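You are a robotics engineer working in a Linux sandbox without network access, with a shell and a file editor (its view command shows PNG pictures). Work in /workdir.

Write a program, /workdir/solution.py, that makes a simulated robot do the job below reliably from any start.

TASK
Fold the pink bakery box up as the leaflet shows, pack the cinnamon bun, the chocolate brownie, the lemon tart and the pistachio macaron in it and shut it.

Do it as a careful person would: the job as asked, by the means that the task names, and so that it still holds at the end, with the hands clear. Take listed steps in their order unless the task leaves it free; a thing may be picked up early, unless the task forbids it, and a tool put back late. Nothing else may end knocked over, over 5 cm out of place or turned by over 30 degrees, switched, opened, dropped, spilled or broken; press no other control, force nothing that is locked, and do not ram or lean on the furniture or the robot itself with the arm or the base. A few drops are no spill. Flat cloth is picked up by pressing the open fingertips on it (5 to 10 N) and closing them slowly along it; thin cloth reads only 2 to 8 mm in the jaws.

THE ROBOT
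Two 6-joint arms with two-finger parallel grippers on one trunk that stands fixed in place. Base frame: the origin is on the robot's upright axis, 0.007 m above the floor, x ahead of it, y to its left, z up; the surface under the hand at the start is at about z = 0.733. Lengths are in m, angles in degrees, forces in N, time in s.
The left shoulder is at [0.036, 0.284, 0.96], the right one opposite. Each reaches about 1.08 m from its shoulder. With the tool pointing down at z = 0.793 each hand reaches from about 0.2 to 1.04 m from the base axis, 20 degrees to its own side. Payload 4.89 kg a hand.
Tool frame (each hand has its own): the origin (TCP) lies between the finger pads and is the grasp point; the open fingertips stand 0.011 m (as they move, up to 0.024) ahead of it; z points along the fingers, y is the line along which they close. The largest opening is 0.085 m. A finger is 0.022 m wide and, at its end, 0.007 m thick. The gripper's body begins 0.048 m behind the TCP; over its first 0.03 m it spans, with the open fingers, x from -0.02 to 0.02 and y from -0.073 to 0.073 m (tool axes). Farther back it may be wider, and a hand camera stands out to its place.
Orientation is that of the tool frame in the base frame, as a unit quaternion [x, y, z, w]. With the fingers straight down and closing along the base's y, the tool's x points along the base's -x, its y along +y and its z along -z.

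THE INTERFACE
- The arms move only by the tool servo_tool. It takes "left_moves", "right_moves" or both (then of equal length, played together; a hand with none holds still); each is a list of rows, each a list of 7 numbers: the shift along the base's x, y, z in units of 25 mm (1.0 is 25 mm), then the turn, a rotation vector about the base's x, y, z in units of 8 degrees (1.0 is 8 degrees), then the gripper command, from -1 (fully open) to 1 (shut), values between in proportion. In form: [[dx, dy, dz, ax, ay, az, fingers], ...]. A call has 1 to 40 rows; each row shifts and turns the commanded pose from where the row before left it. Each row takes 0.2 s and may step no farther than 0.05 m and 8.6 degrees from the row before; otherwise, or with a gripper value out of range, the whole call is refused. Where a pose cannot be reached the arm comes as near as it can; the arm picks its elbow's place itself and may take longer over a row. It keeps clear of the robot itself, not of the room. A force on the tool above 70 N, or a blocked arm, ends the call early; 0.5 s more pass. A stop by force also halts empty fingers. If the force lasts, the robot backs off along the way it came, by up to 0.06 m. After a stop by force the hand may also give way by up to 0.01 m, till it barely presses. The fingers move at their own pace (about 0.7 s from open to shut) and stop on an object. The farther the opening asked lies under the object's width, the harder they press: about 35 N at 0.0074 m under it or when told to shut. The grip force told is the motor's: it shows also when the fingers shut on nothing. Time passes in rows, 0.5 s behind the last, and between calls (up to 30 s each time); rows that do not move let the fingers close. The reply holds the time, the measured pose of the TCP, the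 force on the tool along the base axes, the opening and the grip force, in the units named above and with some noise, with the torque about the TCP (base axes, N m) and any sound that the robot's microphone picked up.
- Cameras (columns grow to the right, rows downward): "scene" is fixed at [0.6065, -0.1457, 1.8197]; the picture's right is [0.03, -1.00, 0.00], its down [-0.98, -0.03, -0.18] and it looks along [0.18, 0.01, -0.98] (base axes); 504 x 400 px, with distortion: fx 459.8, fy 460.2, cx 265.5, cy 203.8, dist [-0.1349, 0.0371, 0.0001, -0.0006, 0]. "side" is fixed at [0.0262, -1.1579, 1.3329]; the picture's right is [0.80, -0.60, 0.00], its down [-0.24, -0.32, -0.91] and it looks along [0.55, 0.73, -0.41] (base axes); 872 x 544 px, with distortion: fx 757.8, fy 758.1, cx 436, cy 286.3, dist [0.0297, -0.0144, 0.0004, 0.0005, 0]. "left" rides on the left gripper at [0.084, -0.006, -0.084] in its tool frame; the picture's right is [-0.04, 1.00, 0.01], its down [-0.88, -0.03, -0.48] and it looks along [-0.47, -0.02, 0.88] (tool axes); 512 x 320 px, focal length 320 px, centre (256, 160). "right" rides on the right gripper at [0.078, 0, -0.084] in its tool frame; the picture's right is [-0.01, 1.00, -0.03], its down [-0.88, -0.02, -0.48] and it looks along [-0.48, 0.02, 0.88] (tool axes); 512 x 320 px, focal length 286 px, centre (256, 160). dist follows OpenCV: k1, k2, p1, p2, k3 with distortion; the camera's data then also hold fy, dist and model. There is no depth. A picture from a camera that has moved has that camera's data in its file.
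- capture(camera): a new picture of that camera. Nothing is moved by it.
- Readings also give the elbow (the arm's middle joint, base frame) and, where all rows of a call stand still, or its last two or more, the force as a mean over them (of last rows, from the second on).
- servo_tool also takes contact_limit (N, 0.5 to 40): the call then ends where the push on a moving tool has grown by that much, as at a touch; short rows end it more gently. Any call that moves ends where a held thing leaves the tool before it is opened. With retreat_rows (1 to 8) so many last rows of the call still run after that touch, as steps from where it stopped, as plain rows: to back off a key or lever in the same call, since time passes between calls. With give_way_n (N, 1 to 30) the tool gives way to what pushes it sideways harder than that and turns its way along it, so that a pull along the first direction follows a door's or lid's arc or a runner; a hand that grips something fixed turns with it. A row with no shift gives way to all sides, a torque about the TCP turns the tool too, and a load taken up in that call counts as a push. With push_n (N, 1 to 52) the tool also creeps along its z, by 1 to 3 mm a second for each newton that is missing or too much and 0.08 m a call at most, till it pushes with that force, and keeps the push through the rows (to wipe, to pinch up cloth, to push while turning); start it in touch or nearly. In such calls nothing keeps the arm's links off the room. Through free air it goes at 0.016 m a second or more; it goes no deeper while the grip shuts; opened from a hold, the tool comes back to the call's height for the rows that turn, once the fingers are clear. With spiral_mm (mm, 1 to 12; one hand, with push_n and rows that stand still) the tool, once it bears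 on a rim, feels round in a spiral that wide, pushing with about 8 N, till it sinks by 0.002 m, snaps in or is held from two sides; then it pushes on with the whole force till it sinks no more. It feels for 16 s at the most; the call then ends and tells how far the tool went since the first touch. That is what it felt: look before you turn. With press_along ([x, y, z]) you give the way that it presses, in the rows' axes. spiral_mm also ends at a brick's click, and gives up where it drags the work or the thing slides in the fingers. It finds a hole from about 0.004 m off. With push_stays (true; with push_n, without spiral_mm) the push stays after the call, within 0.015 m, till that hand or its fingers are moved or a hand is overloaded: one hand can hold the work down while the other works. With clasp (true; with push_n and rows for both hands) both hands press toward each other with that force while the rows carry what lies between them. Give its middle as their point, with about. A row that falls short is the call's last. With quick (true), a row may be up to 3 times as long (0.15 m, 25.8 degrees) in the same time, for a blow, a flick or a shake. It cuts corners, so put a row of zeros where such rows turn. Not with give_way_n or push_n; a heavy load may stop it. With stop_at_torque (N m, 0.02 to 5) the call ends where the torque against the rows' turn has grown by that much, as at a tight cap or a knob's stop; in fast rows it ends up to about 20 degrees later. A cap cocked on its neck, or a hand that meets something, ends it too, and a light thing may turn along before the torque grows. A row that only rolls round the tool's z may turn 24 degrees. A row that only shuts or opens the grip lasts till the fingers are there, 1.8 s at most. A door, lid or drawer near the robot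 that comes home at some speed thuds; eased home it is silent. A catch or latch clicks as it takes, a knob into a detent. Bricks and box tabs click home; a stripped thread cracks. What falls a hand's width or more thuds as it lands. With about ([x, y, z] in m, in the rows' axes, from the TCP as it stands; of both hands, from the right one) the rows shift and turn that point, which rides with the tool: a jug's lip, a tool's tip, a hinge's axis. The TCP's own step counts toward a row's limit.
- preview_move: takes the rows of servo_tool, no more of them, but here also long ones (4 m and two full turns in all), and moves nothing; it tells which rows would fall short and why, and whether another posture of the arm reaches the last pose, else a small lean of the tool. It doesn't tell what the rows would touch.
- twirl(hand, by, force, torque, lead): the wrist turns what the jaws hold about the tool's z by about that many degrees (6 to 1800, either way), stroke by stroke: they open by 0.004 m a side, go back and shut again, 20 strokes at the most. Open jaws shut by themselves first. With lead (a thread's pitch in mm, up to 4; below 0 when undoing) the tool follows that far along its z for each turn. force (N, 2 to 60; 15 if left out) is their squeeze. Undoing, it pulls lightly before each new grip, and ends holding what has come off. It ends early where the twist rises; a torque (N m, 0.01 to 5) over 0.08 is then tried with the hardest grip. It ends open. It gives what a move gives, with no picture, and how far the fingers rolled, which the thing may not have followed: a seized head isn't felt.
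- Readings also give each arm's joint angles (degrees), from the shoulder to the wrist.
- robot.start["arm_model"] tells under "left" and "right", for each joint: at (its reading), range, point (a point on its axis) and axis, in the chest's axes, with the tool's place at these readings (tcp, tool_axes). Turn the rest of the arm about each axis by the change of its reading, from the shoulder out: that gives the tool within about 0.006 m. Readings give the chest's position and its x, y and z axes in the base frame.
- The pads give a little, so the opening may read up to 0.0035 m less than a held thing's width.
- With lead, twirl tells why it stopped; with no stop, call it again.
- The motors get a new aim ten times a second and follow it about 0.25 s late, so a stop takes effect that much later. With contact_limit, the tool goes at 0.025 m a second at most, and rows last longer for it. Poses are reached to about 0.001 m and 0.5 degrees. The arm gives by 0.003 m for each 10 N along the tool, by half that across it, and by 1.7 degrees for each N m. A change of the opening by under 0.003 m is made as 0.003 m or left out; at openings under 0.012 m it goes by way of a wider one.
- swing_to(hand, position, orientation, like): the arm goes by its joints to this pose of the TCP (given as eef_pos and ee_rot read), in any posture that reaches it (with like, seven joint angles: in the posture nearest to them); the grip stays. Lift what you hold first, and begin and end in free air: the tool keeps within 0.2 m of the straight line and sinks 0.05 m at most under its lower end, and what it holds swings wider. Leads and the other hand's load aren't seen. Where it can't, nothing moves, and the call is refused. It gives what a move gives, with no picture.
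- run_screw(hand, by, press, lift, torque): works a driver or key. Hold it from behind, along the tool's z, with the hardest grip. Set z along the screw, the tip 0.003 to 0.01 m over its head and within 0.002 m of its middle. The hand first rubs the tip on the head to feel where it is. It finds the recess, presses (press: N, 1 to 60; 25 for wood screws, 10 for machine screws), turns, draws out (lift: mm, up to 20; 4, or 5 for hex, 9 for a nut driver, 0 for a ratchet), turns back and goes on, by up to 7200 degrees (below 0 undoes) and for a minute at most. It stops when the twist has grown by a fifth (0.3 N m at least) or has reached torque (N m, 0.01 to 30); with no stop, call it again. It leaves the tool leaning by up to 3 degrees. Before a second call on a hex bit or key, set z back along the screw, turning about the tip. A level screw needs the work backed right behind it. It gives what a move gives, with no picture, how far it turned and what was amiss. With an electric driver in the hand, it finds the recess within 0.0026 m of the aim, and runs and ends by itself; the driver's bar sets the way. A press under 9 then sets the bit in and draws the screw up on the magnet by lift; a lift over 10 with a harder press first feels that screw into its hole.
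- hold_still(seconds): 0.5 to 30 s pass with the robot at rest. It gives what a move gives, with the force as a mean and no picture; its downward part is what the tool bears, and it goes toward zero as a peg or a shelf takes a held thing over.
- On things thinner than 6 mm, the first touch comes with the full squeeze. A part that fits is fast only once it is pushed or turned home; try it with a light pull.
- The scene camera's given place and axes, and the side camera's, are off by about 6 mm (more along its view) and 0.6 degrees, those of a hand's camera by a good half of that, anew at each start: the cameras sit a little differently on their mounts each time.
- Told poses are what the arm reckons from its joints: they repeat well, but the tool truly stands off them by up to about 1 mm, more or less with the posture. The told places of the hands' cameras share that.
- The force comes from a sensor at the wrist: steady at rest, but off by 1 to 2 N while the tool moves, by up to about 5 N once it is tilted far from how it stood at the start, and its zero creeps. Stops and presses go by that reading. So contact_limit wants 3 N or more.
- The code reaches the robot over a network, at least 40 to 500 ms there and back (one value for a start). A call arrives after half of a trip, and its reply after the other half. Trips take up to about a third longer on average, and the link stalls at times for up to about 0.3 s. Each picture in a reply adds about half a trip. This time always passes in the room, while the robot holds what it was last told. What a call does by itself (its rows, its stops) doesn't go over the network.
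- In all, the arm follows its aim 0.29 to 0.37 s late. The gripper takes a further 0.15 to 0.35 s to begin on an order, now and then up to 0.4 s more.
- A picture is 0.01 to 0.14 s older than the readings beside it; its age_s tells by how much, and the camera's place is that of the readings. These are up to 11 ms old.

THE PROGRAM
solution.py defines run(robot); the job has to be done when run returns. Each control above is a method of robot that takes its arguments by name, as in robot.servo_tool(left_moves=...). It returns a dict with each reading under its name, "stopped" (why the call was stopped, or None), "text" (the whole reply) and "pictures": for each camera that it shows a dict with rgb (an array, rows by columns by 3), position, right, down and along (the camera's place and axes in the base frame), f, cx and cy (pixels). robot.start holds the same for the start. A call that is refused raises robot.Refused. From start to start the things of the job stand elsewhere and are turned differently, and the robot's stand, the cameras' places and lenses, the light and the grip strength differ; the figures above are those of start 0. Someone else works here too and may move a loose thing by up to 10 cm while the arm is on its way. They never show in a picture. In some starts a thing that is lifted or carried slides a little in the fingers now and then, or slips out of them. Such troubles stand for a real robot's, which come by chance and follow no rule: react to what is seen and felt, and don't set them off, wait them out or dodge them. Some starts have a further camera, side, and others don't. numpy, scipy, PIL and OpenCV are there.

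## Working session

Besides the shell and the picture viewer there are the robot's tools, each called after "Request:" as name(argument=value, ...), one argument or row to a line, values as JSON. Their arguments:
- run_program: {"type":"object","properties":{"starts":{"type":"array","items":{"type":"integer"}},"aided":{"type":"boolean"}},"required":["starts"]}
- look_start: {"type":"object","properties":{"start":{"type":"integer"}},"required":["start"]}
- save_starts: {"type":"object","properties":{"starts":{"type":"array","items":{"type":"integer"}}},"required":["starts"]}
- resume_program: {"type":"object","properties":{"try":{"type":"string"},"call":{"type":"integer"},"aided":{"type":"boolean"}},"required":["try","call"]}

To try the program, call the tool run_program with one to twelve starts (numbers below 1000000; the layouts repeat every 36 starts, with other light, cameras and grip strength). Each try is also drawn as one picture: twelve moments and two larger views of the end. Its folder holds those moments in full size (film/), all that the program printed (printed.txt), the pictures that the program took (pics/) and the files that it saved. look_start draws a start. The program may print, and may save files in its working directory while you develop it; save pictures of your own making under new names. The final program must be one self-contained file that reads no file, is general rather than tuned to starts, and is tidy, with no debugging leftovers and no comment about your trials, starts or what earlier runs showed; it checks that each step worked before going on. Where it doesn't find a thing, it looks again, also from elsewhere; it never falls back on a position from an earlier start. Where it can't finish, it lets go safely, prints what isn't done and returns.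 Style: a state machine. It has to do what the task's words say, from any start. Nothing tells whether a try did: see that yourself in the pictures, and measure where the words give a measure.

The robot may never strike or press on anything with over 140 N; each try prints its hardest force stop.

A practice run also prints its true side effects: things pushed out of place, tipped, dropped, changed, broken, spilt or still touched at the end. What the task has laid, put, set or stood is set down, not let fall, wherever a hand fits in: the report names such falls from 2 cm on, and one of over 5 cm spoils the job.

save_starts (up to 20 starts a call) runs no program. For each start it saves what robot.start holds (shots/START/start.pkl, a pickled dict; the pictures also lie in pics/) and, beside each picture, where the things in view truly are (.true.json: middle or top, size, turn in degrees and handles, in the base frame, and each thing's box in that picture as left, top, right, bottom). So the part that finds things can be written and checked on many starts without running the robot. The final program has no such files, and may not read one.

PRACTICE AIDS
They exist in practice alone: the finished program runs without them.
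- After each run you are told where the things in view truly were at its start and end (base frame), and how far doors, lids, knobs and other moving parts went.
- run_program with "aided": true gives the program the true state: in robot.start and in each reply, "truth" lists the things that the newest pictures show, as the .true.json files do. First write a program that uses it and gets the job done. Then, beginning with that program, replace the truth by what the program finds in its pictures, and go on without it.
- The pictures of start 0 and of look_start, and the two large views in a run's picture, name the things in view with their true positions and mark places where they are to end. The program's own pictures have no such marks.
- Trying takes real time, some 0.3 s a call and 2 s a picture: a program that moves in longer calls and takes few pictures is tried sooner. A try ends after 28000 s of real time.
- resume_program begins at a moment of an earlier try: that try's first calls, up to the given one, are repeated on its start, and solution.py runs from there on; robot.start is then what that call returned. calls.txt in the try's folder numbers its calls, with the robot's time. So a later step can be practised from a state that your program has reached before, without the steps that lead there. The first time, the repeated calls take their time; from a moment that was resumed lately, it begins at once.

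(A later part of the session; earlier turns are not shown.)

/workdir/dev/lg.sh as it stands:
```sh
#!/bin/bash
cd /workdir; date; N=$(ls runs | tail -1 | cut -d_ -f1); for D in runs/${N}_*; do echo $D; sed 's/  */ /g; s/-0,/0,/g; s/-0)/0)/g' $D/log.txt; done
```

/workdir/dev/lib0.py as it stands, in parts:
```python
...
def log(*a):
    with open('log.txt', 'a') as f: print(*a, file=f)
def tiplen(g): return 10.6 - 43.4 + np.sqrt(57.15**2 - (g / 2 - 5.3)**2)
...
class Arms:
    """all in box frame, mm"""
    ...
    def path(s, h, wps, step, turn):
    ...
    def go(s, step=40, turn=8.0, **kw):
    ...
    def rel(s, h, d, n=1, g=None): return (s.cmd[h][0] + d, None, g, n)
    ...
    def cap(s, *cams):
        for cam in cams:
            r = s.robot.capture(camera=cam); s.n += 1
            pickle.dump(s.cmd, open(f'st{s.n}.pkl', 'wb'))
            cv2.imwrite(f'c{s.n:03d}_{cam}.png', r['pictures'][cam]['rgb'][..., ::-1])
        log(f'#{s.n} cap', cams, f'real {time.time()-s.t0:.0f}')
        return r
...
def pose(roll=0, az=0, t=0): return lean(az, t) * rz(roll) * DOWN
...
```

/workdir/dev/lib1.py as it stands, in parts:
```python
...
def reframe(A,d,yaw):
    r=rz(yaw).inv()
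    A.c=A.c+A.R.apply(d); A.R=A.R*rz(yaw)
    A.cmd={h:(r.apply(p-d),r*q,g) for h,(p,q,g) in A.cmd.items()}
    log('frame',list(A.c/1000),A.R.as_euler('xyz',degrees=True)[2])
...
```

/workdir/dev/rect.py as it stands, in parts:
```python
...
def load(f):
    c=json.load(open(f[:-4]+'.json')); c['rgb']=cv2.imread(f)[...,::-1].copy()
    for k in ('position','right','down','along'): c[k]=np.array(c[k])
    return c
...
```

View /workdir/start0/pics/000_scene.png

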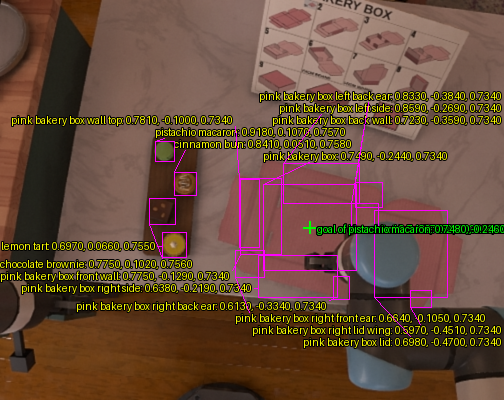

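View /workdir/start0/pics/000_side.png

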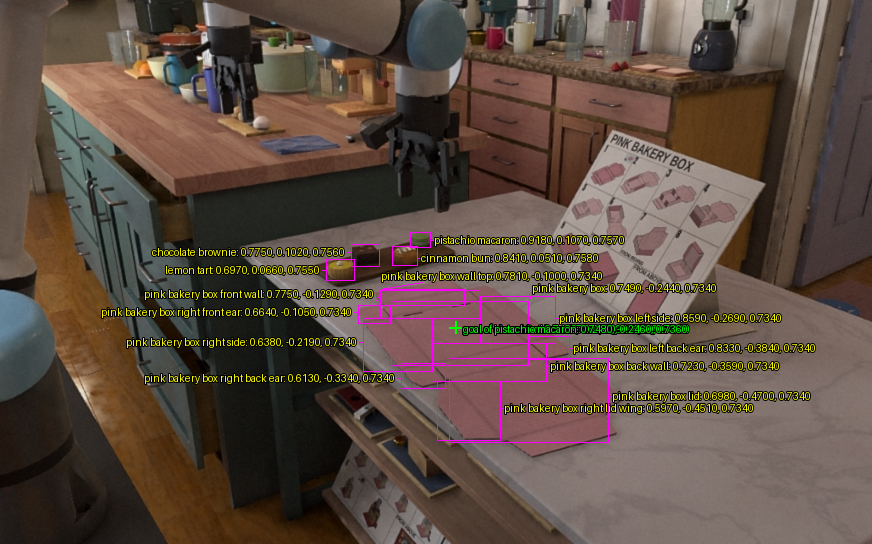

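```bash
cd /workdir/dev; for f in kin.py dry.py rect.py lay.py mont.py; do echo "=== $f"; cat $f; done; ls ../runs/033_start0 | grep -v pkl; cat ../runs/033_start0/log.txt; ls ../v ../shots/0 ../shots/0/pics
```

```text
=== kin.py
import numpy as np
from scipy.spatial.transform import Rotation as Rot
from scipy.spatial.distance import cdist
def tiplen(g): return 10.6 - 43.4 + np.sqrt(57.15**2 - (g / 2 - 5.3)**2)
def ik(hand, p, R):
    """base frame mm -> dict"""
    s = 1 if hand == 'right' else -1
    M = R.as_matrix(); zt = M[:, 2]; W = p - 242 * zt
    J = np.array([60, -420 * s, 960.]); d = W - J; rho = np.hypot(*d[:2])
    az = np.arctan2(d[1], d[0]) - s * np.arcsin(134 / rho)
    er = np.array([np.cos(az), np.sin(az), 0]); ey = np.array([-np.sin(az), np.cos(az), 0]); el = s * ey
    a5 = np.cross(zt, ey); sing = np.linalg.norm(a5); a5 /= sing
    P4 = W - 100 * a5; r, z = (P4 - J) @ er, (P4 - J)[2]; D = np.hypot(r, z); Dc = min(D, 816.9)
    e = np.arctan2(z, r) + np.arccos((425**2 + Dc**2 - 392**2) / (2 * 425 * Dc))
    E = J + 425 * (np.cos(e) * er + np.sin(e) * np.array([0, 0, 1]))
    q6 = s * np.degrees(np.arctan2(np.cross(-a5, M[:, 0]) @ zt, -a5 @ M[:, 0]))
    q3 = 180 - np.degrees(np.arccos((425**2 + 392**2 - Dc**2) / (2 * 425 * 392)))
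    q2 = 90 - np.degrees(e); q4 = q2 + q3 + np.degrees(np.arctan2(a5[2], a5 @ er))
    return dict(slack=817 - D, q=np.array([s * np.degrees(az), q2, q3, q4, np.degrees(np.arccos(zt @ el)), q6]), J=J, E=E, P4=P4, W=W, el=el, a5=a5, zt=zt)
def seg(a, b, r, n):
    return np.c_[np.linspace(a, b, n), np.full(n, r)]
def box(lo, hi, r):
    ax = [np.linspace(l + r, h - r, max(1, int(np.ceil((h - l - 2 * r) / r)) + 1)) if h - l > 2 * r else [(l + h) / 2] for l, h in zip(lo, hi)]
    P = np.stack(np.meshgrid(*ax), -1).reshape(-1, 3); return np.c_[P, np.full(len(P), r * 1.1)]
def gripper(g):
    t = tiplen(g); S = [seg([0, 0, -120], [0, 0, -150], 38, 3), box([-25, -38, -100], [25, 38, -50], 16), box([62, -22, -122], [106, 22, -78], 14), box([-57, -17, -132], [-30, 17, -83], 10), seg([30, 0, -135], [70, 0, -110], 10, 4)]
    for s in (-1, 1):
        for x in (-5, 5): S.append(seg([x, s * (g / 2 + 6), t - 6], [x, s * (g / 2 + 7), t - 40], 6.5, 6))
        k = [0, s * (g / 2 + 16), t - 52]; o = [0, s * (52 + g * .1), -72 - g * .2]
        S += [seg(k, o, 14, 5), seg(o, [0, s * 30, -85], 14, 3), seg([0, s * (g / 2 + 5), t - 50], [0, s * 12, -70], 13, 4)]
    return np.vstack(S)
def spheres(hand, p, R, g):
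    k = ik(hand, p, R); el = k['el']; G = gripper(g); G[:, :3] = R.apply(G[:, :3]) + p
    P4o = k['P4'] - 127 * el
    A = np.vstack([seg(k['J'] + 138 * el, k['E'] + 138 * el, 58, 12), seg(k['E'] + 150 * el, k['E'], 60, 4), seg(k['E'] + 7 * el, P4o, 45, 12), seg(P4o - 20 * el, k['P4'], 42, 5),
                   seg(k['P4'] - 20 * k['a5'], k['W'], 42, 5), seg(k['W'] - 20 * k['zt'], k['W'] + 90 * k['zt'], 41, 5)])
    return k, G, A
def gap(a, b):
    D = cdist(a[:, :3], b[:, :3]) - a[:, 3:4] - b[:, 3]; i, j = np.unravel_index(D.argmin(), D.shape)
    return D[i, j], (a[i, :3] + b[j, :3]) / 2
if __name__ == '__main__':
    import pickle
    np.set_printoptions(precision=1, suppress=True)
    for i in (0, 5, 22):
        s = pickle.load(open(f'/workdir/shots/{i}/start.pkl', 'rb'))
        for h in ('left', 'right'):
            k = ik(h, np.array(s[h + '_eef_pos']) * 1000, Rot.from_quat(s[h + '_ee_rot'])); print(k['q'], s[h + '_joint angles'], k['E'] + 7 * k['el'], s[h + '_elbow'])
=== dry.py
"""dry run of a program on a kinematic mock: prints reach, wrist and clearance per call"""
import sys, pickle, os, importlib.util, traceback
sys.path.insert(0, '/workdir/dev')
from kin import *
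from lay import truth
np.set_printoptions(precision=0, suppress=True, linewidth=200)
class Mock:
    class Refused(Exception): pass
    def __init__(s, i, verbose):
        s.start = pickle.load(open(f'/workdir/shots/{i}/start.pkl', 'rb')); s.T = truth(i); s.start['truth'] = list(s.T.values()); s.i = i
        s.st = {h: [np.array(s.start[h + '_eef_pos']) * 1000, Rot.from_quat(s.start[h + '_ee_rot']), 85.] for h in ('left', 'right')}
        b = s.T['pink bakery box']; s.c = np.array(b['centre']) * 1000 - [0, 0, 1.5]; s.R = Rot.from_euler('z', b['yaw'] - 180, degrees=True)
        s.cakes = np.array([[*(np.array(t['centre']) * 1000 + [dx, dy, 0]), 15] for n, t in s.T.items() if n in ('cinnamon bun', 'chocolate brownie', 'lemon tart', 'pistachio macaron') for dx in (-11, 11) for dy in (-11, 11)])
        s.t = 0; s.n = 0; s.verbose = verbose; s.worst = {}; s.start['dry'] = True
        s.S = {h: spheres(h, *s.st[h]) for h in s.st}
    def reply(s):
        r = dict(s.start); r.update(clock=round(s.t, 1), text='', stopped=None)
        for h, (p, R, g) in s.st.items(): r.update({h + '_eef_pos': p / 1000, h + '_ee_rot': R.as_quat(), h + '_finger_gap': g / 1000})
        return r
    def servo_tool(s, **kw):
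        H = [h for h in s.st if h + '_moves' in kw]; m = {}; s.n += 1
        def low(k, v, x=''):
            if k not in m or v < m[k][0]: m[k] = (round(float(v)), x)
        N = len(kw[H[0] + '_moves']); assert N <= 40
        for i in range(N):
            for h in H:
                row = np.array(kw[h + '_moves'][i]); st = s.st[h]; q0 = s.S[h][0]['q']
                assert np.linalg.norm(row[:3]) <= 2 and np.linalg.norm(row[3:6]) * 8 <= 8.6
                st[0] = st[0] + row[:3] * 25; st[1] = Rot.from_rotvec(row[3:6] * 8, degrees=True) * st[1]; st[2] = (1 - row[6]) * 42.5
                k, G, A = s.S[h] = spheres(h, *st); L = h[0].upper()
                low('reach' + L, k['slack']); low('j6' + L, 175 - abs(k['q'][5]) if abs(k['q'][5] - q0[5]) < 90 else -99); low('j5' + L, min(k['q'][4], 180 - k['q'][4]))
                B = np.vstack([G[G[:, 3] > 7], A]); low('table' + L, (B[:, 2] - B[:, 3]).min() - s.c[2]); low('cake' + L, gap(np.vstack([G, A]), s.cakes)[0])
            d, x = gap(np.vstack(s.S['left'][1:]), np.vstack(s.S['right'][1:])); low('arms', d, s.R.inv().apply(x - s.c))
        s.t += N * .2 + 1
        who = '/'.join(f'{f.name}:{f.lineno}' for f in traceback.extract_stack()[-5:-2] if 'solution' in f.filename)
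        lim = dict(reach=8, j6=6, j5=25, table=15, cake=10, arms=15)
        bad = {k: v for k, v in m.items() if v[0] < lim[k.rstrip('LR')]}
        if s.verbose: print(s.n, who, ' '.join(f'{k}{v[0]}{v[1]}' for k, v in m.items()))
        for k, v in bad.items():
            key = (k, who.rsplit(':', 1)[0])
            if key not in s.worst or v[0] < s.worst[key][0]: s.worst[key] = (*v, who)
        return s.reply()
    def hold_still(s, seconds): s.t += seconds + .5; s.n += 1; return s.reply()
    def capture(s, camera): s.n += 1; return dict(pictures={camera: s.start['pictures'].get(camera, s.start['pictures']['scene'])}, truth=s.start['truth'])
if __name__ == '__main__':
    os.makedirs('/tmp/dry', exist_ok=True); os.chdir('/tmp/dry')
    sp = importlib.util.spec_from_file_location('solution', '/workdir/solution.py'); M = importlib.util.module_from_spec(sp); sp.loader.exec_module(M)
    v = '-v' in sys.argv
    for i in [int(a) for a in sys.argv[1:] if a != '-v'] or range(36):
        r = Mock(i, v); M.run(r)
        print(f'== {i}: {r.n} calls {r.t:.0f} s', '; '.join(f'{k[0]} {v[0]}{v[1]} @{v[2]}' for k, v in r.worst.items()))
=== rect.py
import json,cv2,numpy as np
from scipy.spatial.transform import Rotation as Rot
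def load(f):
    c=json.load(open(f[:-4]+'.json')); c['rgb']=cv2.imread(f)[...,::-1].copy()
    for k in ('position','right','down','along'): c[k]=np.array(c[k])
    return c
def project(c,P):
    d=P-c['position']; z=d@c['along']; x=d@c['right']/z; y=d@c['down']/z
    if 'dist' in c:
        k1,k2,p1,p2,k3=c['dist']; r=x*x+y*y; g=1+r*(k1+r*(k2+r*k3))
        x,y=x*g+2*p1*x*y+p2*(r+2*x*x), y*g+p1*(r+2*y*y)+2*p2*x*y
    return np.stack([c['f']*x+c['cx'],c.get('fy',c['f'])*y+c['cy']],-1)
if __name__=='__main__':
    R=Rot.from_euler('z',-12.75,degrees=True)
    out=[]
    for f,(v0,v1) in (('009',(220,20)),('011',(20,-180)),('014',(-180,-380))):
        c=load(f'runs/003_start0/pics/{f}_right.png')
        V,U=np.meshgrid(np.arange(v0,v1,-1/3),np.arange(150,-150,-1/3))
        P=R.apply(np.stack([U,V,U*0+3],-1).reshape(-1,3)/1000)+[0.749,-0.244,0.733]
        uv=project(c,P).reshape(U.shape+(2,)).astype(np.float32)
        out.append(cv2.remap(c['rgb'],uv[...,0],uv[...,1],cv2.INTER_CUBIC)[...,::-1])
    a=np.hstack(out).copy(); b=a.copy()
    for v in range(220,-380,-20):
        x=(220-v)*3; cv2.line(b,(x,0),(x,900),(255,255,0),1); cv2.putText(a,str(v),(x,12),0,0.4,(0,255,255))
    for u in range(140,-150,-20):
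        y=(150-u)*3; cv2.line(b,(0,y),(1800,y),(255,255,0),1); cv2.putText(a,str(u),(0,y),0,0.4,(0,255,255))
    cv2.imwrite('v/a.png',cv2.addWeighted(a,1.2,b,0.15,0))
=== lay.py
import sys; sys.path.insert(0,'dev')
from rect import *
def truth(i):
    T={}
    for c in ['scene','side','left','right']:
        try:
            for t in json.load(open(f'/workdir/shots/{i}/pics/000_{c}.true.json'))['things']: T[t['name']]=t
        except FileNotFoundError: pass
    return T
if __name__=='__main__':
  ims=[]
  for i in range(36):
    c=load(f'shots/{i}/pics/000_scene.png'); T=truth(i); z=T['pink bakery box']['centre'][2]
    k=1/3.5*1000
    Y,X=np.meshgrid(np.arange(0.4,-0.8,-1/k),np.arange(1.25,0.5,-1/k))
    uv=project(c,np.stack([X,Y,X*0+z],-1)).astype(np.float32)
    a=cv2.remap(c['rgb'],uv[...,0],uv[...,1],cv2.INTER_LINEAR)[...,::-1].copy()
    for y,col in ((0.42,(255,255,0)),(-0.42,(0,255,0))):
        cv2.circle(a,(int((0.4-y)*k),int((1.25-0.06)*k)),int(0.91*k),col,1)
    cv2.putText(a,str(i),(5,20),0,0.7,(0,255,255),2); ims.append(a)
  cv2.imwrite('v/c.png',np.vstack([np.hstack(ims[6*r:6*r+6]) for r in range(6)]))
=== mont.py
import sys,cv2,numpy as np,glob,os
def mont(files,cols,scale,out,flip=True):
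    ims=[]
    for f in files:
        a=cv2.imread(f)
        if flip and ('_left' in f or '_right' in f): a=np.ascontiguousarray(a[::-1,::-1])
        W,H=int(512*scale),int(320*scale)
        k=min(W/a.shape[1],H/a.shape[0])
        a=cv2.resize(a,None,fx=k,fy=k,interpolation=cv2.INTER_CUBIC if k>1 else cv2.INTER_AREA)
        b=np.zeros((H,W,3),np.uint8); b[:a.shape[0],:a.shape[1]]=a[:H,:W]
        cv2.putText(b,os.path.basename(f)[:-4],(3,14),0,0.5,(0,255,255),1); ims.append(b)
    while len(ims)%cols: ims.append(ims[0]*0)
    cv2.imwrite(out,np.vstack([np.hstack(ims[i:i+cols]) for i in range(0,len(ims),cols)]))
if __name__=='__main__':
    mont(sys.argv[4:],int(sys.argv[2]),float(sys.argv[3]),sys.argv[1])
c200_left.png
c203_right.png
c210_left.png
c217_left.png
c218_side.png
calls.txt
film
film.png
log.txt
pics
printed.txt
solution.py
#188 465s R(-2,-400,172) F(3,2,-1) g0/27  [-0,-1,2 0 0] FW90 IW99 LW98 LS89 FLAP46 RFE90 RS90 WT81
#189 468s L(0,97,21) F(1,-1,0) g9/34  [1,12,50 0 25] LID3
#190 470s R(-2,-297,54) F(2,2,-1) g0/27  [1,12,50 0 26] RW96
#191 472s L(0,88,21) F(-1,-0,0) g9/35  [0,-1,10 0 0] LID6
#192 475s R(-2,-49,194) F(2,-0,-0) g0/25   LID21
#193 484s   
#194 487s R(-2,-333,128) F(3,2,-1) g0/27   LID7
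#195 489s L(-0,88,102) F(-1,-1,-0) g30/0  [-0,-0,2 0 0] WT80 LID6
#196 493s L(0,80,75) F(2,-1,1) g0/26   
#197 496s L(0,80,65) F(2,-1,10) g0/25   
#198 499s R(-2,-101,201) F(1,0,-1) g0/26   LID14
#199 502s R(-2,33,119) F(2,-0,0) g0/25   LID63
#200 cap ('left',) real 81
#201 504s L(-0,87,70) F(2,-1,1) g0/25   BW90
#202 507s L(0,100,110) F(1,-1,1) g0/25  [0,-1,2 0 0] FLAP55 LID65
#203 cap ('right',) real 93
#204 510s R(-2,-103,40) F(2,-1,-1) g0/25   LBE90 RBE90
#205 512s L(0,95,96) F(1,1,2) g0/25   FLAP77 LID67
#206 513s L(0,88,82) F(2,3,2) g0/25   FLAP96 LID70
#207 514s L(0,89,70) F(1,2,2) g0/25   FLAP99 LID74
#208 516s L(0,90,62) F(2,2,2) g0/25   LID76
#209 517s L(-0,92,57) F(1,-0,4) g0/25   FLAP97 LID78
#210 cap ('left',) real 117
#211 520s R(-2,26,86) F(2,1,-0) g0/26  [-0,-1,2 0 0] BW87 FLAP92 LID82
#212 522s L(-0,112,115) F(1,-1,0) g0/26   
#213 524s R(-2,29,60) F(1,1,1) g0/25   BW88 FLAP87 LID93
#214 534s   
#215 536s R(-2,28,153) F(2,1,-1) g0/27   
#216 557s   
#218 cap ('left', 'side') real 179
../shots/0:
pics
start.pkl

../shots/0/pics:
000_left.json
000_left.png
000_left.true.json
000_right.json
000_right.png
000_right.true.json
000_scene.json
000_scene.png
000_scene.true.json
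000_side.json
000_side.png
000_side.true.json

../v:
a.png
b.png
c.png
```

```bash
cd /workdir; ls runs/003_start0/pics | grep png; cat runs/003_start0/calls.txt | head -20; python3 - <<'E'
import json
for t in json.load(open('/workdir/shots/0/pics/000_scene.true.json'))['things']:
    if 'box ' not in t['name']: print(t)
E
python3 dev/mont.py v/a.png 3 1 runs/003_start0/pics/00[1-8]*.png
```

```text
000_left.png
000_right.png
000_scene.png
000_side.png
002_right.png
004_right.png
007_right.png
009_right.png
011_right.png
014_right.png
016_right.png
017_side.png
020_right.png
022_right.png
1 2.1 s servo_tool
2 2.2 s capture
3 4.7 s servo_tool
4 4.8 s capture
5 7.5 s servo_tool
6 7.6 s capture
7 10.0 s servo_tool
8 10.1 s capture
9 12.1 s servo_tool
10 12.2 s capture
11 14.0 s servo_tool
12 14.1 s capture
13 18.1 s servo_tool
14 18.2 s capture
15 18.4 s capture
16 21.4 s servo_tool
17 21.5 s capture
18 24.7 s servo_tool
19 24.9 s capture
{'name': 'pink bakery box', 'centre': [0.749, -0.244, 0.734], 'size': [0.173, 0.183, 0.003], 'yaw': 167.0, 'tilt': 0, 'foot_top_z': [0.733, 0.736], 'box': [263, 184, 356, 270]}
{'name': 'cinnamon bun', 'centre': [0.841, 0.051, 0.758], 'size': [0.053, 0.052, 0.029], 'yaw': -176.0, 'tilt': 0, 'foot_top_z': [0.744, 0.773], 'box': [174, 172, 196, 195]}
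{'name': 'chocolate brownie', 'centre': [0.775, 0.102, 0.756], 'size': [0.048, 0.048, 0.025], 'yaw': -14.0, 'tilt': 0, 'foot_top_z': [0.744, 0.769], 'box': [149, 198, 175, 224]}
{'name': 'lemon tart', 'centre': [0.697, 0.066, 0.755], 'size': [0.054, 0.053, 0.023], 'yaw': -113.0, 'tilt': 0, 'foot_top_z': [0.744, 0.767], 'box': [162, 232, 186, 257]}
{'name': 'pistachio macaron', 'centre': [0.918, 0.107, 0.757], 'size': [0.044, 0.043, 0.026], 'yaw': 52.0, 'tilt': 0, 'foot_top_z': [0.744, 0.77], 'box': [155, 141, 174, 161]}
```

View /workdir/v/a.png

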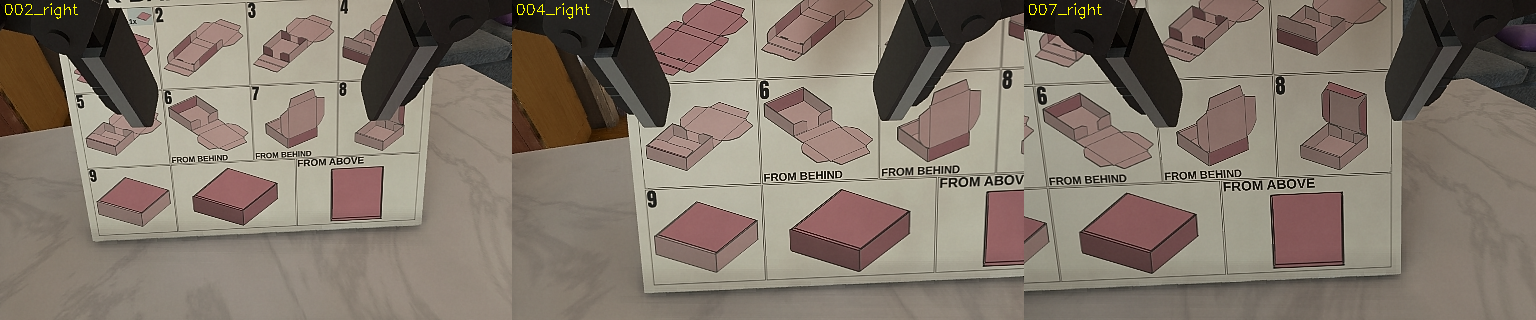

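View /workdir/runs/033_start0/film.png

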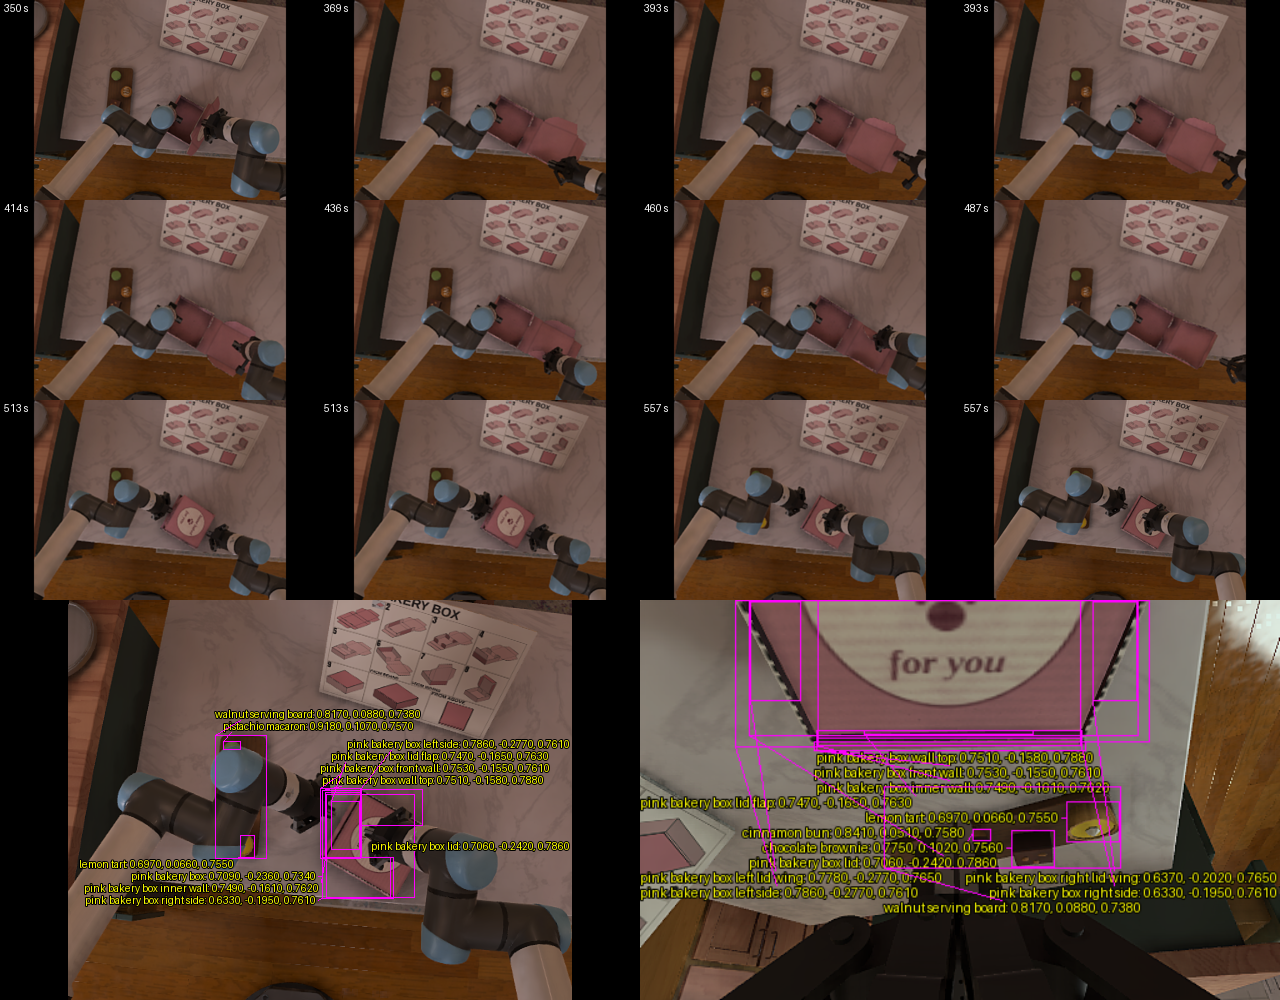

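```bash
cd /workdir/dev; cat > e21.py <<'E'
CAKES={'tart':([0.697,0.066,0.755],54,-113),'brownie':([0.775,0.102,0.756],48,-14),'bun':([0.841,0.051,0.758],52,0),'macaron':([0.918,0.107,0.757],44,0)}
def run(robot):
    A = Arms(robot, [0.7100251974085905,-0.2350019578262454,0.7325], -28, resume=('033_start0',195))
    A.go(left=[A.rel('left',[0,0,60],3)])
    reframe(A,A.R.inv().apply([-A.c[0],-A.c[1],0]),28)
    for n,(c,w,yaw) in CAKES.items():
        R=pose(-14,0,0); x,y=c[0]*1000,c[1]*1000
        A.go(left=[([x,y,130],R,w+22,3),([x,y,130],R,w+22,2)]); A.cap('left')
        A.go(left=[([x,y,11.5+3+tiplen(w)],R,w+22,5)])
        for g in (w+4,w+1,w-2,w+3,w,w-3,w+2,w-1,w-4)+((w-7,w-10) if n=='bun' else ()):
            A.go(left=[(None,None,g,1),(None,None,g,3)])
            log('   ',n,g,'gap',A.last['left_finger_gap'],'F',A.last['left_finger_force'],A.last['left_wrist_force'])
            if A.last['left_finger_force']>12: break
        A.go(left=[A.rel('left',[0,0,30],3),A.rel('left',[0,0,0],5)]); log(A.last['text']); A.cap('left')
        A.go(left=[A.rel('left',[0,0,-30],4),(None,None,w+20,2),(None,None,w+20,3),A.rel('left',[0,0,70],4)])
E
cat lib0.py lib1.py e21.py > ../solution.py
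```

```text
(no output)
```

Request:
resume_program(
  try="033_start0",
  call=195,
  aided=true,
)

```text
start 0: the program ran to its end; ended at 601 s after 63 calls; force stops 0; side effects: none; picture: runs/034_start0/film.png
truly, at the start (base frame, m): pink bakery box middle [0.749, -0.244, 0.734], turned 167.0 degrees; cinnamon bun middle [0.841, 0.051, 0.758], turned -176.0 degrees; pink bakery box inside top [0.748, -0.246, 0.736], turned 167.0 degrees; chocolate brownie middle [0.775, 0.102, 0.756], turned -14.0 degrees; lemon tart middle [0.697, 0.066, 0.755], turned -113.0 degrees; pistachio macaron middle [0.918, 0.107, 0.757], turned 52.0 degrees; pink bakery box right side middle [0.638, -0.219, 0.734], turned to 0.0 degrees (shut 90.0, open 0.0); pink bakery box right back ear middle [0.613, -0.334, 0.734], turned to 0.0 degrees (shut 90.0, open 0.0); pink bakery box back wall middle [0.723, -0.359, 0.734], turned to -0.0 degrees (shut 90.0, open 0.0); pink bakery box right front ear middle [0.664, -0.105, 0.734], turned to -0.0 degrees (shut 90.0, open 0.0); pink bakery box right lid wing middle [0.597, -0.451, 0.734], turned to 0.0 degrees (shut 90.0, open 0.0); pink bakery box lid middle [0.698, -0.47, 0.734], turned to 0.0 degrees (shut 90.0, open 0.0); pink bakery box front wall middle [0.775, -0.129, 0.734], turned to -0.0 degrees (shut 90.0, open 0.0); pink bakery box left side middle [0.859, -0.269, 0.734], turned to 0.0 degrees (shut 90.0, open 0.0); pink bakery box left back ear middle [0.833, -0.384, 0.734], turned to 0.0 degrees (shut 90.0, open 0.0); pink bakery box wall top middle [0.781, -0.1, 0.734], turned to -0.0 degrees (shut 90.0, open 0.0)
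truly, at the end (base frame, m): pink bakery box middle [0.71, -0.235, 0.734], turned 152.0 degrees; cinnamon bun middle [0.839, 0.044, 0.758], turned -174.0 degrees; pink bakery box inside top [0.709, -0.236, 0.736], turned 152.0 degrees; chocolate brownie middle [0.781, 0.095, 0.756], turned -15.0 degrees; lemon tart middle [0.697, 0.063, 0.755], turned -116.0 degrees; pistachio macaron middle [0.919, 0.106, 0.757], turned 52.0 degrees; pink bakery box lid flap middle [0.584, -0.471, 0.899], turned to 46.2 degrees (shut 90.0, open 0.0); walnut serving board middle [0.816, 0.082, 0.738], turned -91.0 degrees; pink bakery box lid middle [0.616, -0.412, 0.821], turned to 6.2 degrees (shut 90.0, open 0.0); pink bakery box right lid wing middle [0.55, -0.365, 0.839], turned to 96.2 degrees (shut 90.0, open 0.0); pink bakery box left lid wing middle [0.691, -0.44, 0.839], turned to 97.6 degrees (shut 90.0, open 0.0); pink bakery box back wall middle [0.657, -0.335, 0.749], turned to 34.6 degrees (shut 90.0, open 0.0); pink bakery box left back ear middle [0.718, -0.342, 0.761], turned to 85.5 degrees (shut 90.0, open 0.0); pink bakery box right back ear middle [0.618, -0.287, 0.761], turned to 86.7 degrees (shut 90.0, open 0.0); pink bakery box wall top middle [0.752, -0.157, 0.788], turned to 80.0 degrees (shut 90.0, open 0.0); pink bakery box front wall middle [0.753, -0.154, 0.761], turned to 89.6 degrees (shut 90.0, open 0.0)
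truly, parts that move: pink bakery box right side turns from 90 (shut) to 0 (open) degrees: 0 at the start, 0 to 90.4 on the way, 90.4 at the end; pink bakery box right back ear turns from 90 (shut) to 0 (open) degrees: 0 at the start, 0 to 86.7 on the way, 86.7 at the end; pink bakery box back wall turns from 90 (shut) to 0 (open) degrees: -0 at the start, -0 to 34.6 on the way, 34.6 at the end; pink bakery box right front ear turns from 90 (shut) to 0 (open) degrees: -0 at the start, -0 to 89.6 on the way, 89.6 at the end; pink bakery box right lid wing turns from 90 (shut) to 0 (open) degrees: 0 at the start, 0 to 96.2 on the way, 96.2 at the end; pink bakery box lid turns from 90 (shut) to 0 (open) degrees: 0 at the start, 0 to 21.1 on the way, 6.2 at the end; pink bakery box front wall turns from 90 (shut) to 0 (open) degrees: -0 at the start, -0 to 90 on the way, 89.6 at the end; pink bakery box left side turns from 90 (shut) to 0 (open) degrees: 0 at the start, 0 to 89.4 on the way, 89.4 at the end
```

```bash
/workdir/dev/lg.sh | grep -v '^#.*L(' | cut -c1-260 | grep -v '^right\|^chest\|elbow\|joint'
```

```text
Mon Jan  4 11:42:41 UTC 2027
runs/034_start0
frame [np.float64(-1.1368683772161603e-16), np.float64(2.842170943040401e-17), np.float64(0.7325)] 0.0
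#198 cap ('left',) real 5
 tart 58 gap 0.0581 F 0.0 [-0.2, 0.0, 0.6]
 tart 55 gap 0.0551 F 0.1 [-0.5, -0.1, 0.6]
 tart 52 gap 0.0525 F 0.6 [-0.1, -0.1, 1.1]
 tart 57 gap 0.0573 F 0.1 [-0.8, 0.2, 1.0]
 tart 54 gap 0.054 F 0.1 [-0.2, 0.1, 0.7]
 tart 51 gap 0.0514 F 1.1 [-0.4, 0.3, 1.5]
 tart 56 gap 0.0562 F 0.0 [-0.7, -0.1, 0.6]
 tart 53 gap 0.0536 F 0.0 [-0.6, 0.1, 0.7]
 tart 50 gap 0.0503 F 0.8 [-0.7, 0.0, 2.0]
clock: 512.4
left_eef_pos: [0.697, 0.0659, 0.7708]
left_ee_rot: [0.124, 0.992, 0.0, 0.01]
left_wrist_force: [-0.8, -0.3, 1.8]
left_ft_torque: [0.07, -0.1, 0.0]
left_finger_gap: 0.0503
left_finger_force: 1.1
#210 cap ('left',) real 32
#213 cap ('left',) real 41
 brownie 52 gap 0.0529 F 0.1 [-0.8, 0.2, 0.6]
 brownie 49 gap 0.0488 F 0.1 [-0.6, 0.6, 0.4]
 brownie 46 gap 0.0459 F 1.0 [-0.5, 0.3, 2.3]
 brownie 51 gap 0.0511 F 0.1 [-0.8, 0.3, 0.7]
 brownie 48 gap 0.0485 F 0.8 [-1.2, 0.2, 0.6]
 brownie 45 gap 0.0448 F 1.2 [-0.8, 0.3, 1.8]
 brownie 50 gap 0.0496 F 0.1 [-0.6, 0.1, 0.4]
 brownie 47 gap 0.0474 F 0.9 [-0.4, -0.1, 0.9]
 brownie 44 gap 0.0437 F 2.0 [-0.4, -0.2, 2.4]
clock: 538.9
left_eef_pos: [0.7753, 0.1019, 0.7717]
left_ee_rot: [0.124, 0.992, -0.003, 0.01]
left_wrist_force: [-0.3, 0.3, 1.4]
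left_ft_torque: [0.0, -0.07, 0.03]
left_finger_gap: 0.0437
left_finger_force: 2.2
#225 cap ('left',) real 71
#228 cap ('left',) real 78
 bun 56 gap 0.0559 F 0.1 [-0.2, -0.2, 0.4]
 bun 53 gap 0.0529 F 0.0 [-0.4, 0.0, 0.4]
 bun 50 gap 0.0503 F 0.7 [-0.4, -0.1, 1.5]
 bun 55 gap 0.0551 F 0.0 [-0.4, 0.2, 0.9]
 bun 52 gap 0.0522 F 0.1 [-0.6, 0.1, 0.9]
 bun 49 gap 0.0496 F 0.8 [-0.3, -0.1, 1.9]
 bun 54 gap 0.0544 F 0.1 [-0.9, 0.1, 0.9]
 bun 51 gap 0.0514 F 0.4 [-0.8, 0.2, 0.6]
 bun 48 gap 0.0485 F 1.6 [-0.9, -0.1, 2.0]
 bun 45 gap 0.0455 F 3.9 [-1.1, -0.2, 3.3]
 bun 42 gap 0.044 F 5.5 [-1.3, 0.1, 3.5]
clock: 565.7
left_eef_pos: [0.8428, 0.0504, 0.7672]
left_ee_rot: [0.124, 0.992, 0.0, 0.008]
left_wrist_force: [-0.9, 0.0, 2.3]
left_ft_torque: [0.06, -0.13, 0.03]
left_finger_gap: 0.044
left_finger_force: 4.6
#242 cap ('left',) real 112
#245 cap ('left',) real 123
 macaron 48 gap 0.0485 F 0.2 [-0.6, 0.0, 0.7]
 macaron 45 gap 0.0451 F 0.1 [-0.7, -0.1, 0.8]
 macaron 42 gap 0.0444 F 3.9 [-0.5, -0.3, 0.7]
 macaron 47 gap 0.0477 F 0.1 [-0.7, -0.1, 1.0]
 macaron 44 gap 0.0444 F 0.0 [-0.7, 0.0, 0.4]
 macaron 41 gap 0.0444 F 9.3 [-0.5, 0.2, 0.6]
 macaron 46 gap 0.0459 F 0.1 [-0.5, 0.1, 0.9]
 macaron 43 gap 0.0444 F 2.0 [-0.5, 0.2, 0.9]
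 macaron 40 gap 0.0444 F 14.3 [-0.9, -0.1, 1.0]
clock: 591.5
left_eef_pos: [0.9193, 0.1068, 0.7681]
left_ee_rot: [0.123, 0.992, -0.002, 0.01]
left_wrist_force: [-0.7, 0.7, 1.9]
left_ft_torque: [-0.04, -0.06, 0.01]
left_finger_gap: 0.0444
left_finger_force: 14.6
#257 cap ('left',) real 147
```

```bash
cd /workdir; python3 dev/mont.py v/a.png 4 0.9 runs/034_start0/c2*_left.png runs/034_start0/c1*_left.png; grep '^#' runs/034_start0/log.txt | sed -n '4,6p;14,17p;19,21p;29,32p;46,50p;60,64p'; ls runs/034_start0/pics
```

```text
#199 495s L(697,66,24) F(-0,-0,1) g76/0   
#200 497s L(697,66,19) F(-0,0,1) g58/0   
#201 499s L(697,66,18) F(-0,-0,1) g55/0   
#209 512s L(697,66,18) F(-1,-0,2) g50/1   
#210 cap ('left',) real 32
#211 517s L(698,66,93) F(-0,0,0) g75/0   LBE86
#212 519s L(775,102,118) F(-0,0,0) g71/0   RBE87
#214 521s L(775,102,23) F(-1,0,0) g71/0   
#215 523s L(775,102,19) F(-1,0,1) g53/0   
#216 524s L(775,102,19) F(-1,1,0) g49/0   
#224 539s L(776,102,17) F(-0,0,1) g44/2   
#225 cap ('left',) real 71
#226 540s L(776,102,12) F(-3,0,4) g44/3 STOP e commanded pose is now the measured one  
#227 542s L(843,50,114) F(-1,-0,0) g74/0   
#241 566s L(843,50,13) F(-1,0,2) g44/5   
#242 cap ('left',) real 112
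#243 570s L(842,50,88) F(-0,0,0) g72/0   
#244 573s L(920,107,111) F(-1,0,0) g65/0   
#245 cap ('left',) real 123
#255 589s L(920,107,14) F(-1,-0,1) g44/14   
#256 592s L(920,107,14) F(-1,1,2) g44/15   
#257 cap ('left',) real 147
#258 601s L(919,106,87) F(-1,0,0) g64/0   
243_left.json
243_left.png
256_left.json
256_left.png
259_left.json
259_left.png
271_left.json
271_left.png
275_left.json
275_left.png
289_left.json
289_left.png
293_left.json
293_left.png
305_left.json
305_left.png
```

View /workdir/v/a.png

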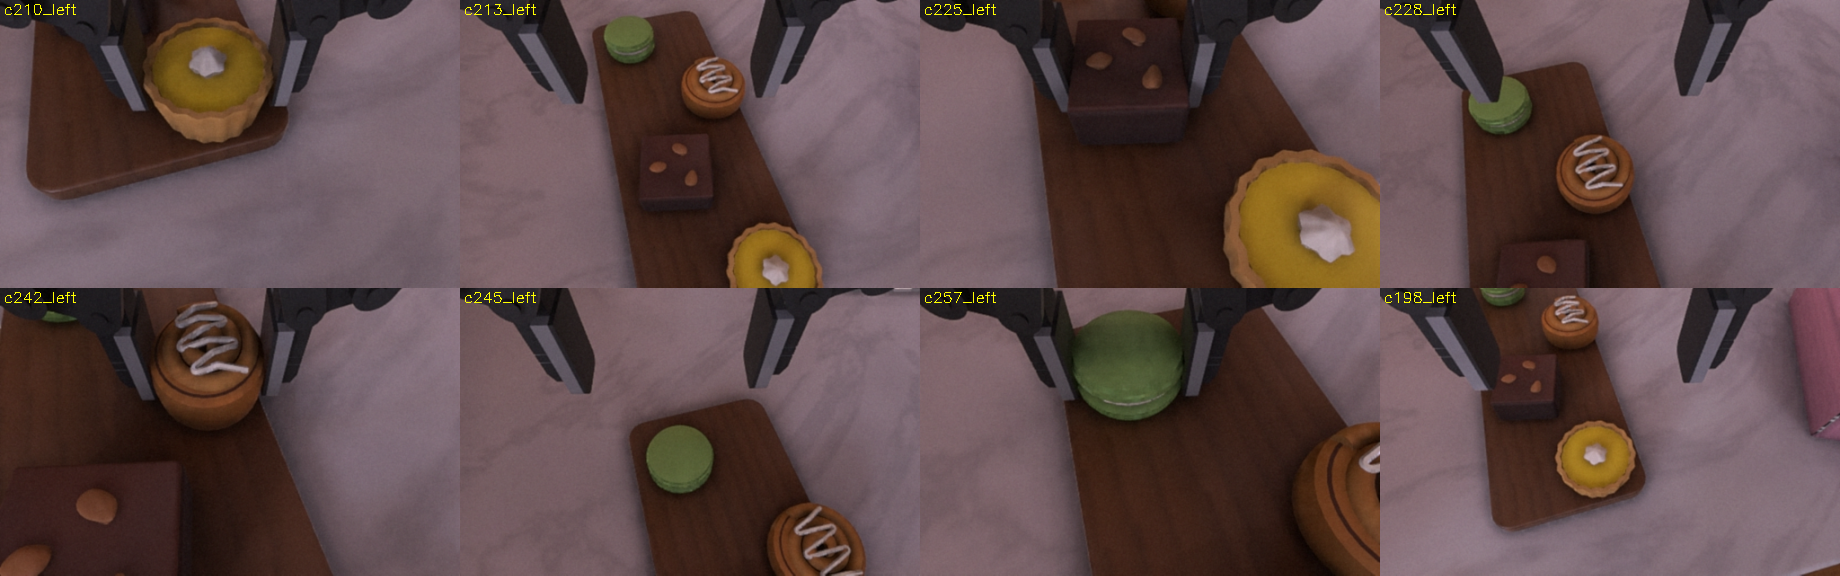

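```bash
cd /workdir; cat > dev/t1.py <<'E'
import sys; sys.path.insert(0,'/workdir/dev')
from rect import *
from lay import truth
ims=[]
for i in range(0,36,2):
    c=load(f'shots/{i}/pics/000_scene.png')
    L=np.log(cv2.GaussianBlur(c['rgb'].astype(np.float32),(0,0),0.7)+12)
    f=L[...,0]+L[...,2]-2*L[...,1]
    g=np.clip((f+0.2)*300,0,255).astype(np.uint8)
    a=np.hstack([c['rgb'][...,::-1],cv2.cvtColor(g,cv2.COLOR_GRAY2BGR)])
    ims.append(cv2.resize(a,(640,254),interpolation=cv2.INTER_AREA))
cv2.imwrite('v/c.png',np.vstack([np.hstack(ims[3*r:3*r+3]) for r in range(6)]))
import pickle
s=pickle.load(open('shots/3/start.pkl','rb'))
for k,p in s['pictures'].items(): print(k,{a:(b if a!='rgb' else b.shape) for a,b in p.items()})
print(s['arm_model']['right'])
E
python3 dev/t1.py
```

```text
scene {'position': array([ 0.5883, -0.1694,  1.8178]), 'right': array([ 0.2136, -0.9769,  0.    ]), 'down': array([-0.9572, -0.2093, -0.1999]), 'along': array([ 0.1953,  0.0427, -0.9798]), 'f': 397.7, 'cx': 241.7, 'cy': 196.7, 'fy': 397.6, 'dist': array([-0.1074,  0.0299, -0.0007, -0.0007,  0.    ]), 'model': 'radial', 'age_s': 0.06, 'rgb': (400, 504, 3)}
right {'position': array([ 0.4472, -0.2828,  1.1161]), 'right': array([-0.0224,  0.9981, -0.0565]), 'down': array([0.8662, 0.0476, 0.4973]), 'along': array([ 0.4991, -0.0378, -0.8657]), 'f': 275.4, 'cx': 256.0, 'cy': 160.0, 'age_s': 0.045, 'rgb': (320, 512, 3)}
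left {'position': array([0.6068, 0.2364, 1.1195]), 'right': array([-0.0154,  0.9978, -0.0643]), 'down': array([0.9344, 0.0373, 0.3545]), 'along': array([ 0.356 , -0.0546, -0.9329]), 'f': 262.2, 'cx': 256.0, 'cy': 160.0, 'age_s': 0.046, 'rgb': (320, 512, 3)}
side {'position': array([ 0.4317, -1.0431,  1.0767]), 'right': array([ 0.9099, -0.4148,  0.    ]), 'down': array([-0.1179, -0.2587, -0.9587]), 'along': array([ 0.3976,  0.8724, -0.2843]), 'f': 664.6, 'cx': 443.4, 'cy': 275.7, 'fy': 664.8, 'dist': array([ 0.0652, -0.0084, -0.0004, -0.0005,  0.    ]), 'model': 'radial', 'age_s': 0.078, 'rgb': (544, 872, 3)}
{'at': [0.69, -0.9, 0.0, 106.81, 105.89, 89.99, 0.69], 'range': [[-170.0, 170.0], [-95.0, 112.0], [0.0, 0.0], [2.0, 164.0], [-66.0, 273.0], [-170.0, 170.0], [-175.0, 175.0]], 'point': [[0.06, -0.42, 0.0], [0.0583, -0.282, 0.0], [0.0583, -0.282, 0.0], [0.0532, -0.4131, 0.4249], [0.4302, -0.4085, 0.3175], [0.4287, -0.2815, 0.3175], [0.5286, -0.2803, 0.2175]], 'axis': [[0.0, 0.0, 1.0], [-0.0121, 0.9999, 0.0], [0.0, 0.0, 0.0], [-0.0121, 0.9999, 0.0], [0.0121, -0.9999, 0.0], [-0.9999, -0.0121, 0.0002], [-0.0002, 0.0001, -1.0]], 'slides': [False, False, False, False, False, False, False], 'tcp': [0.5286, -0.2803, 0.0755], 'tool_axes': [[-1.0, -0.0001, 0.0002], [-0.0001, 1.0, 0.0001], [-0.0002, 0.0001, -1.0]]}
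```

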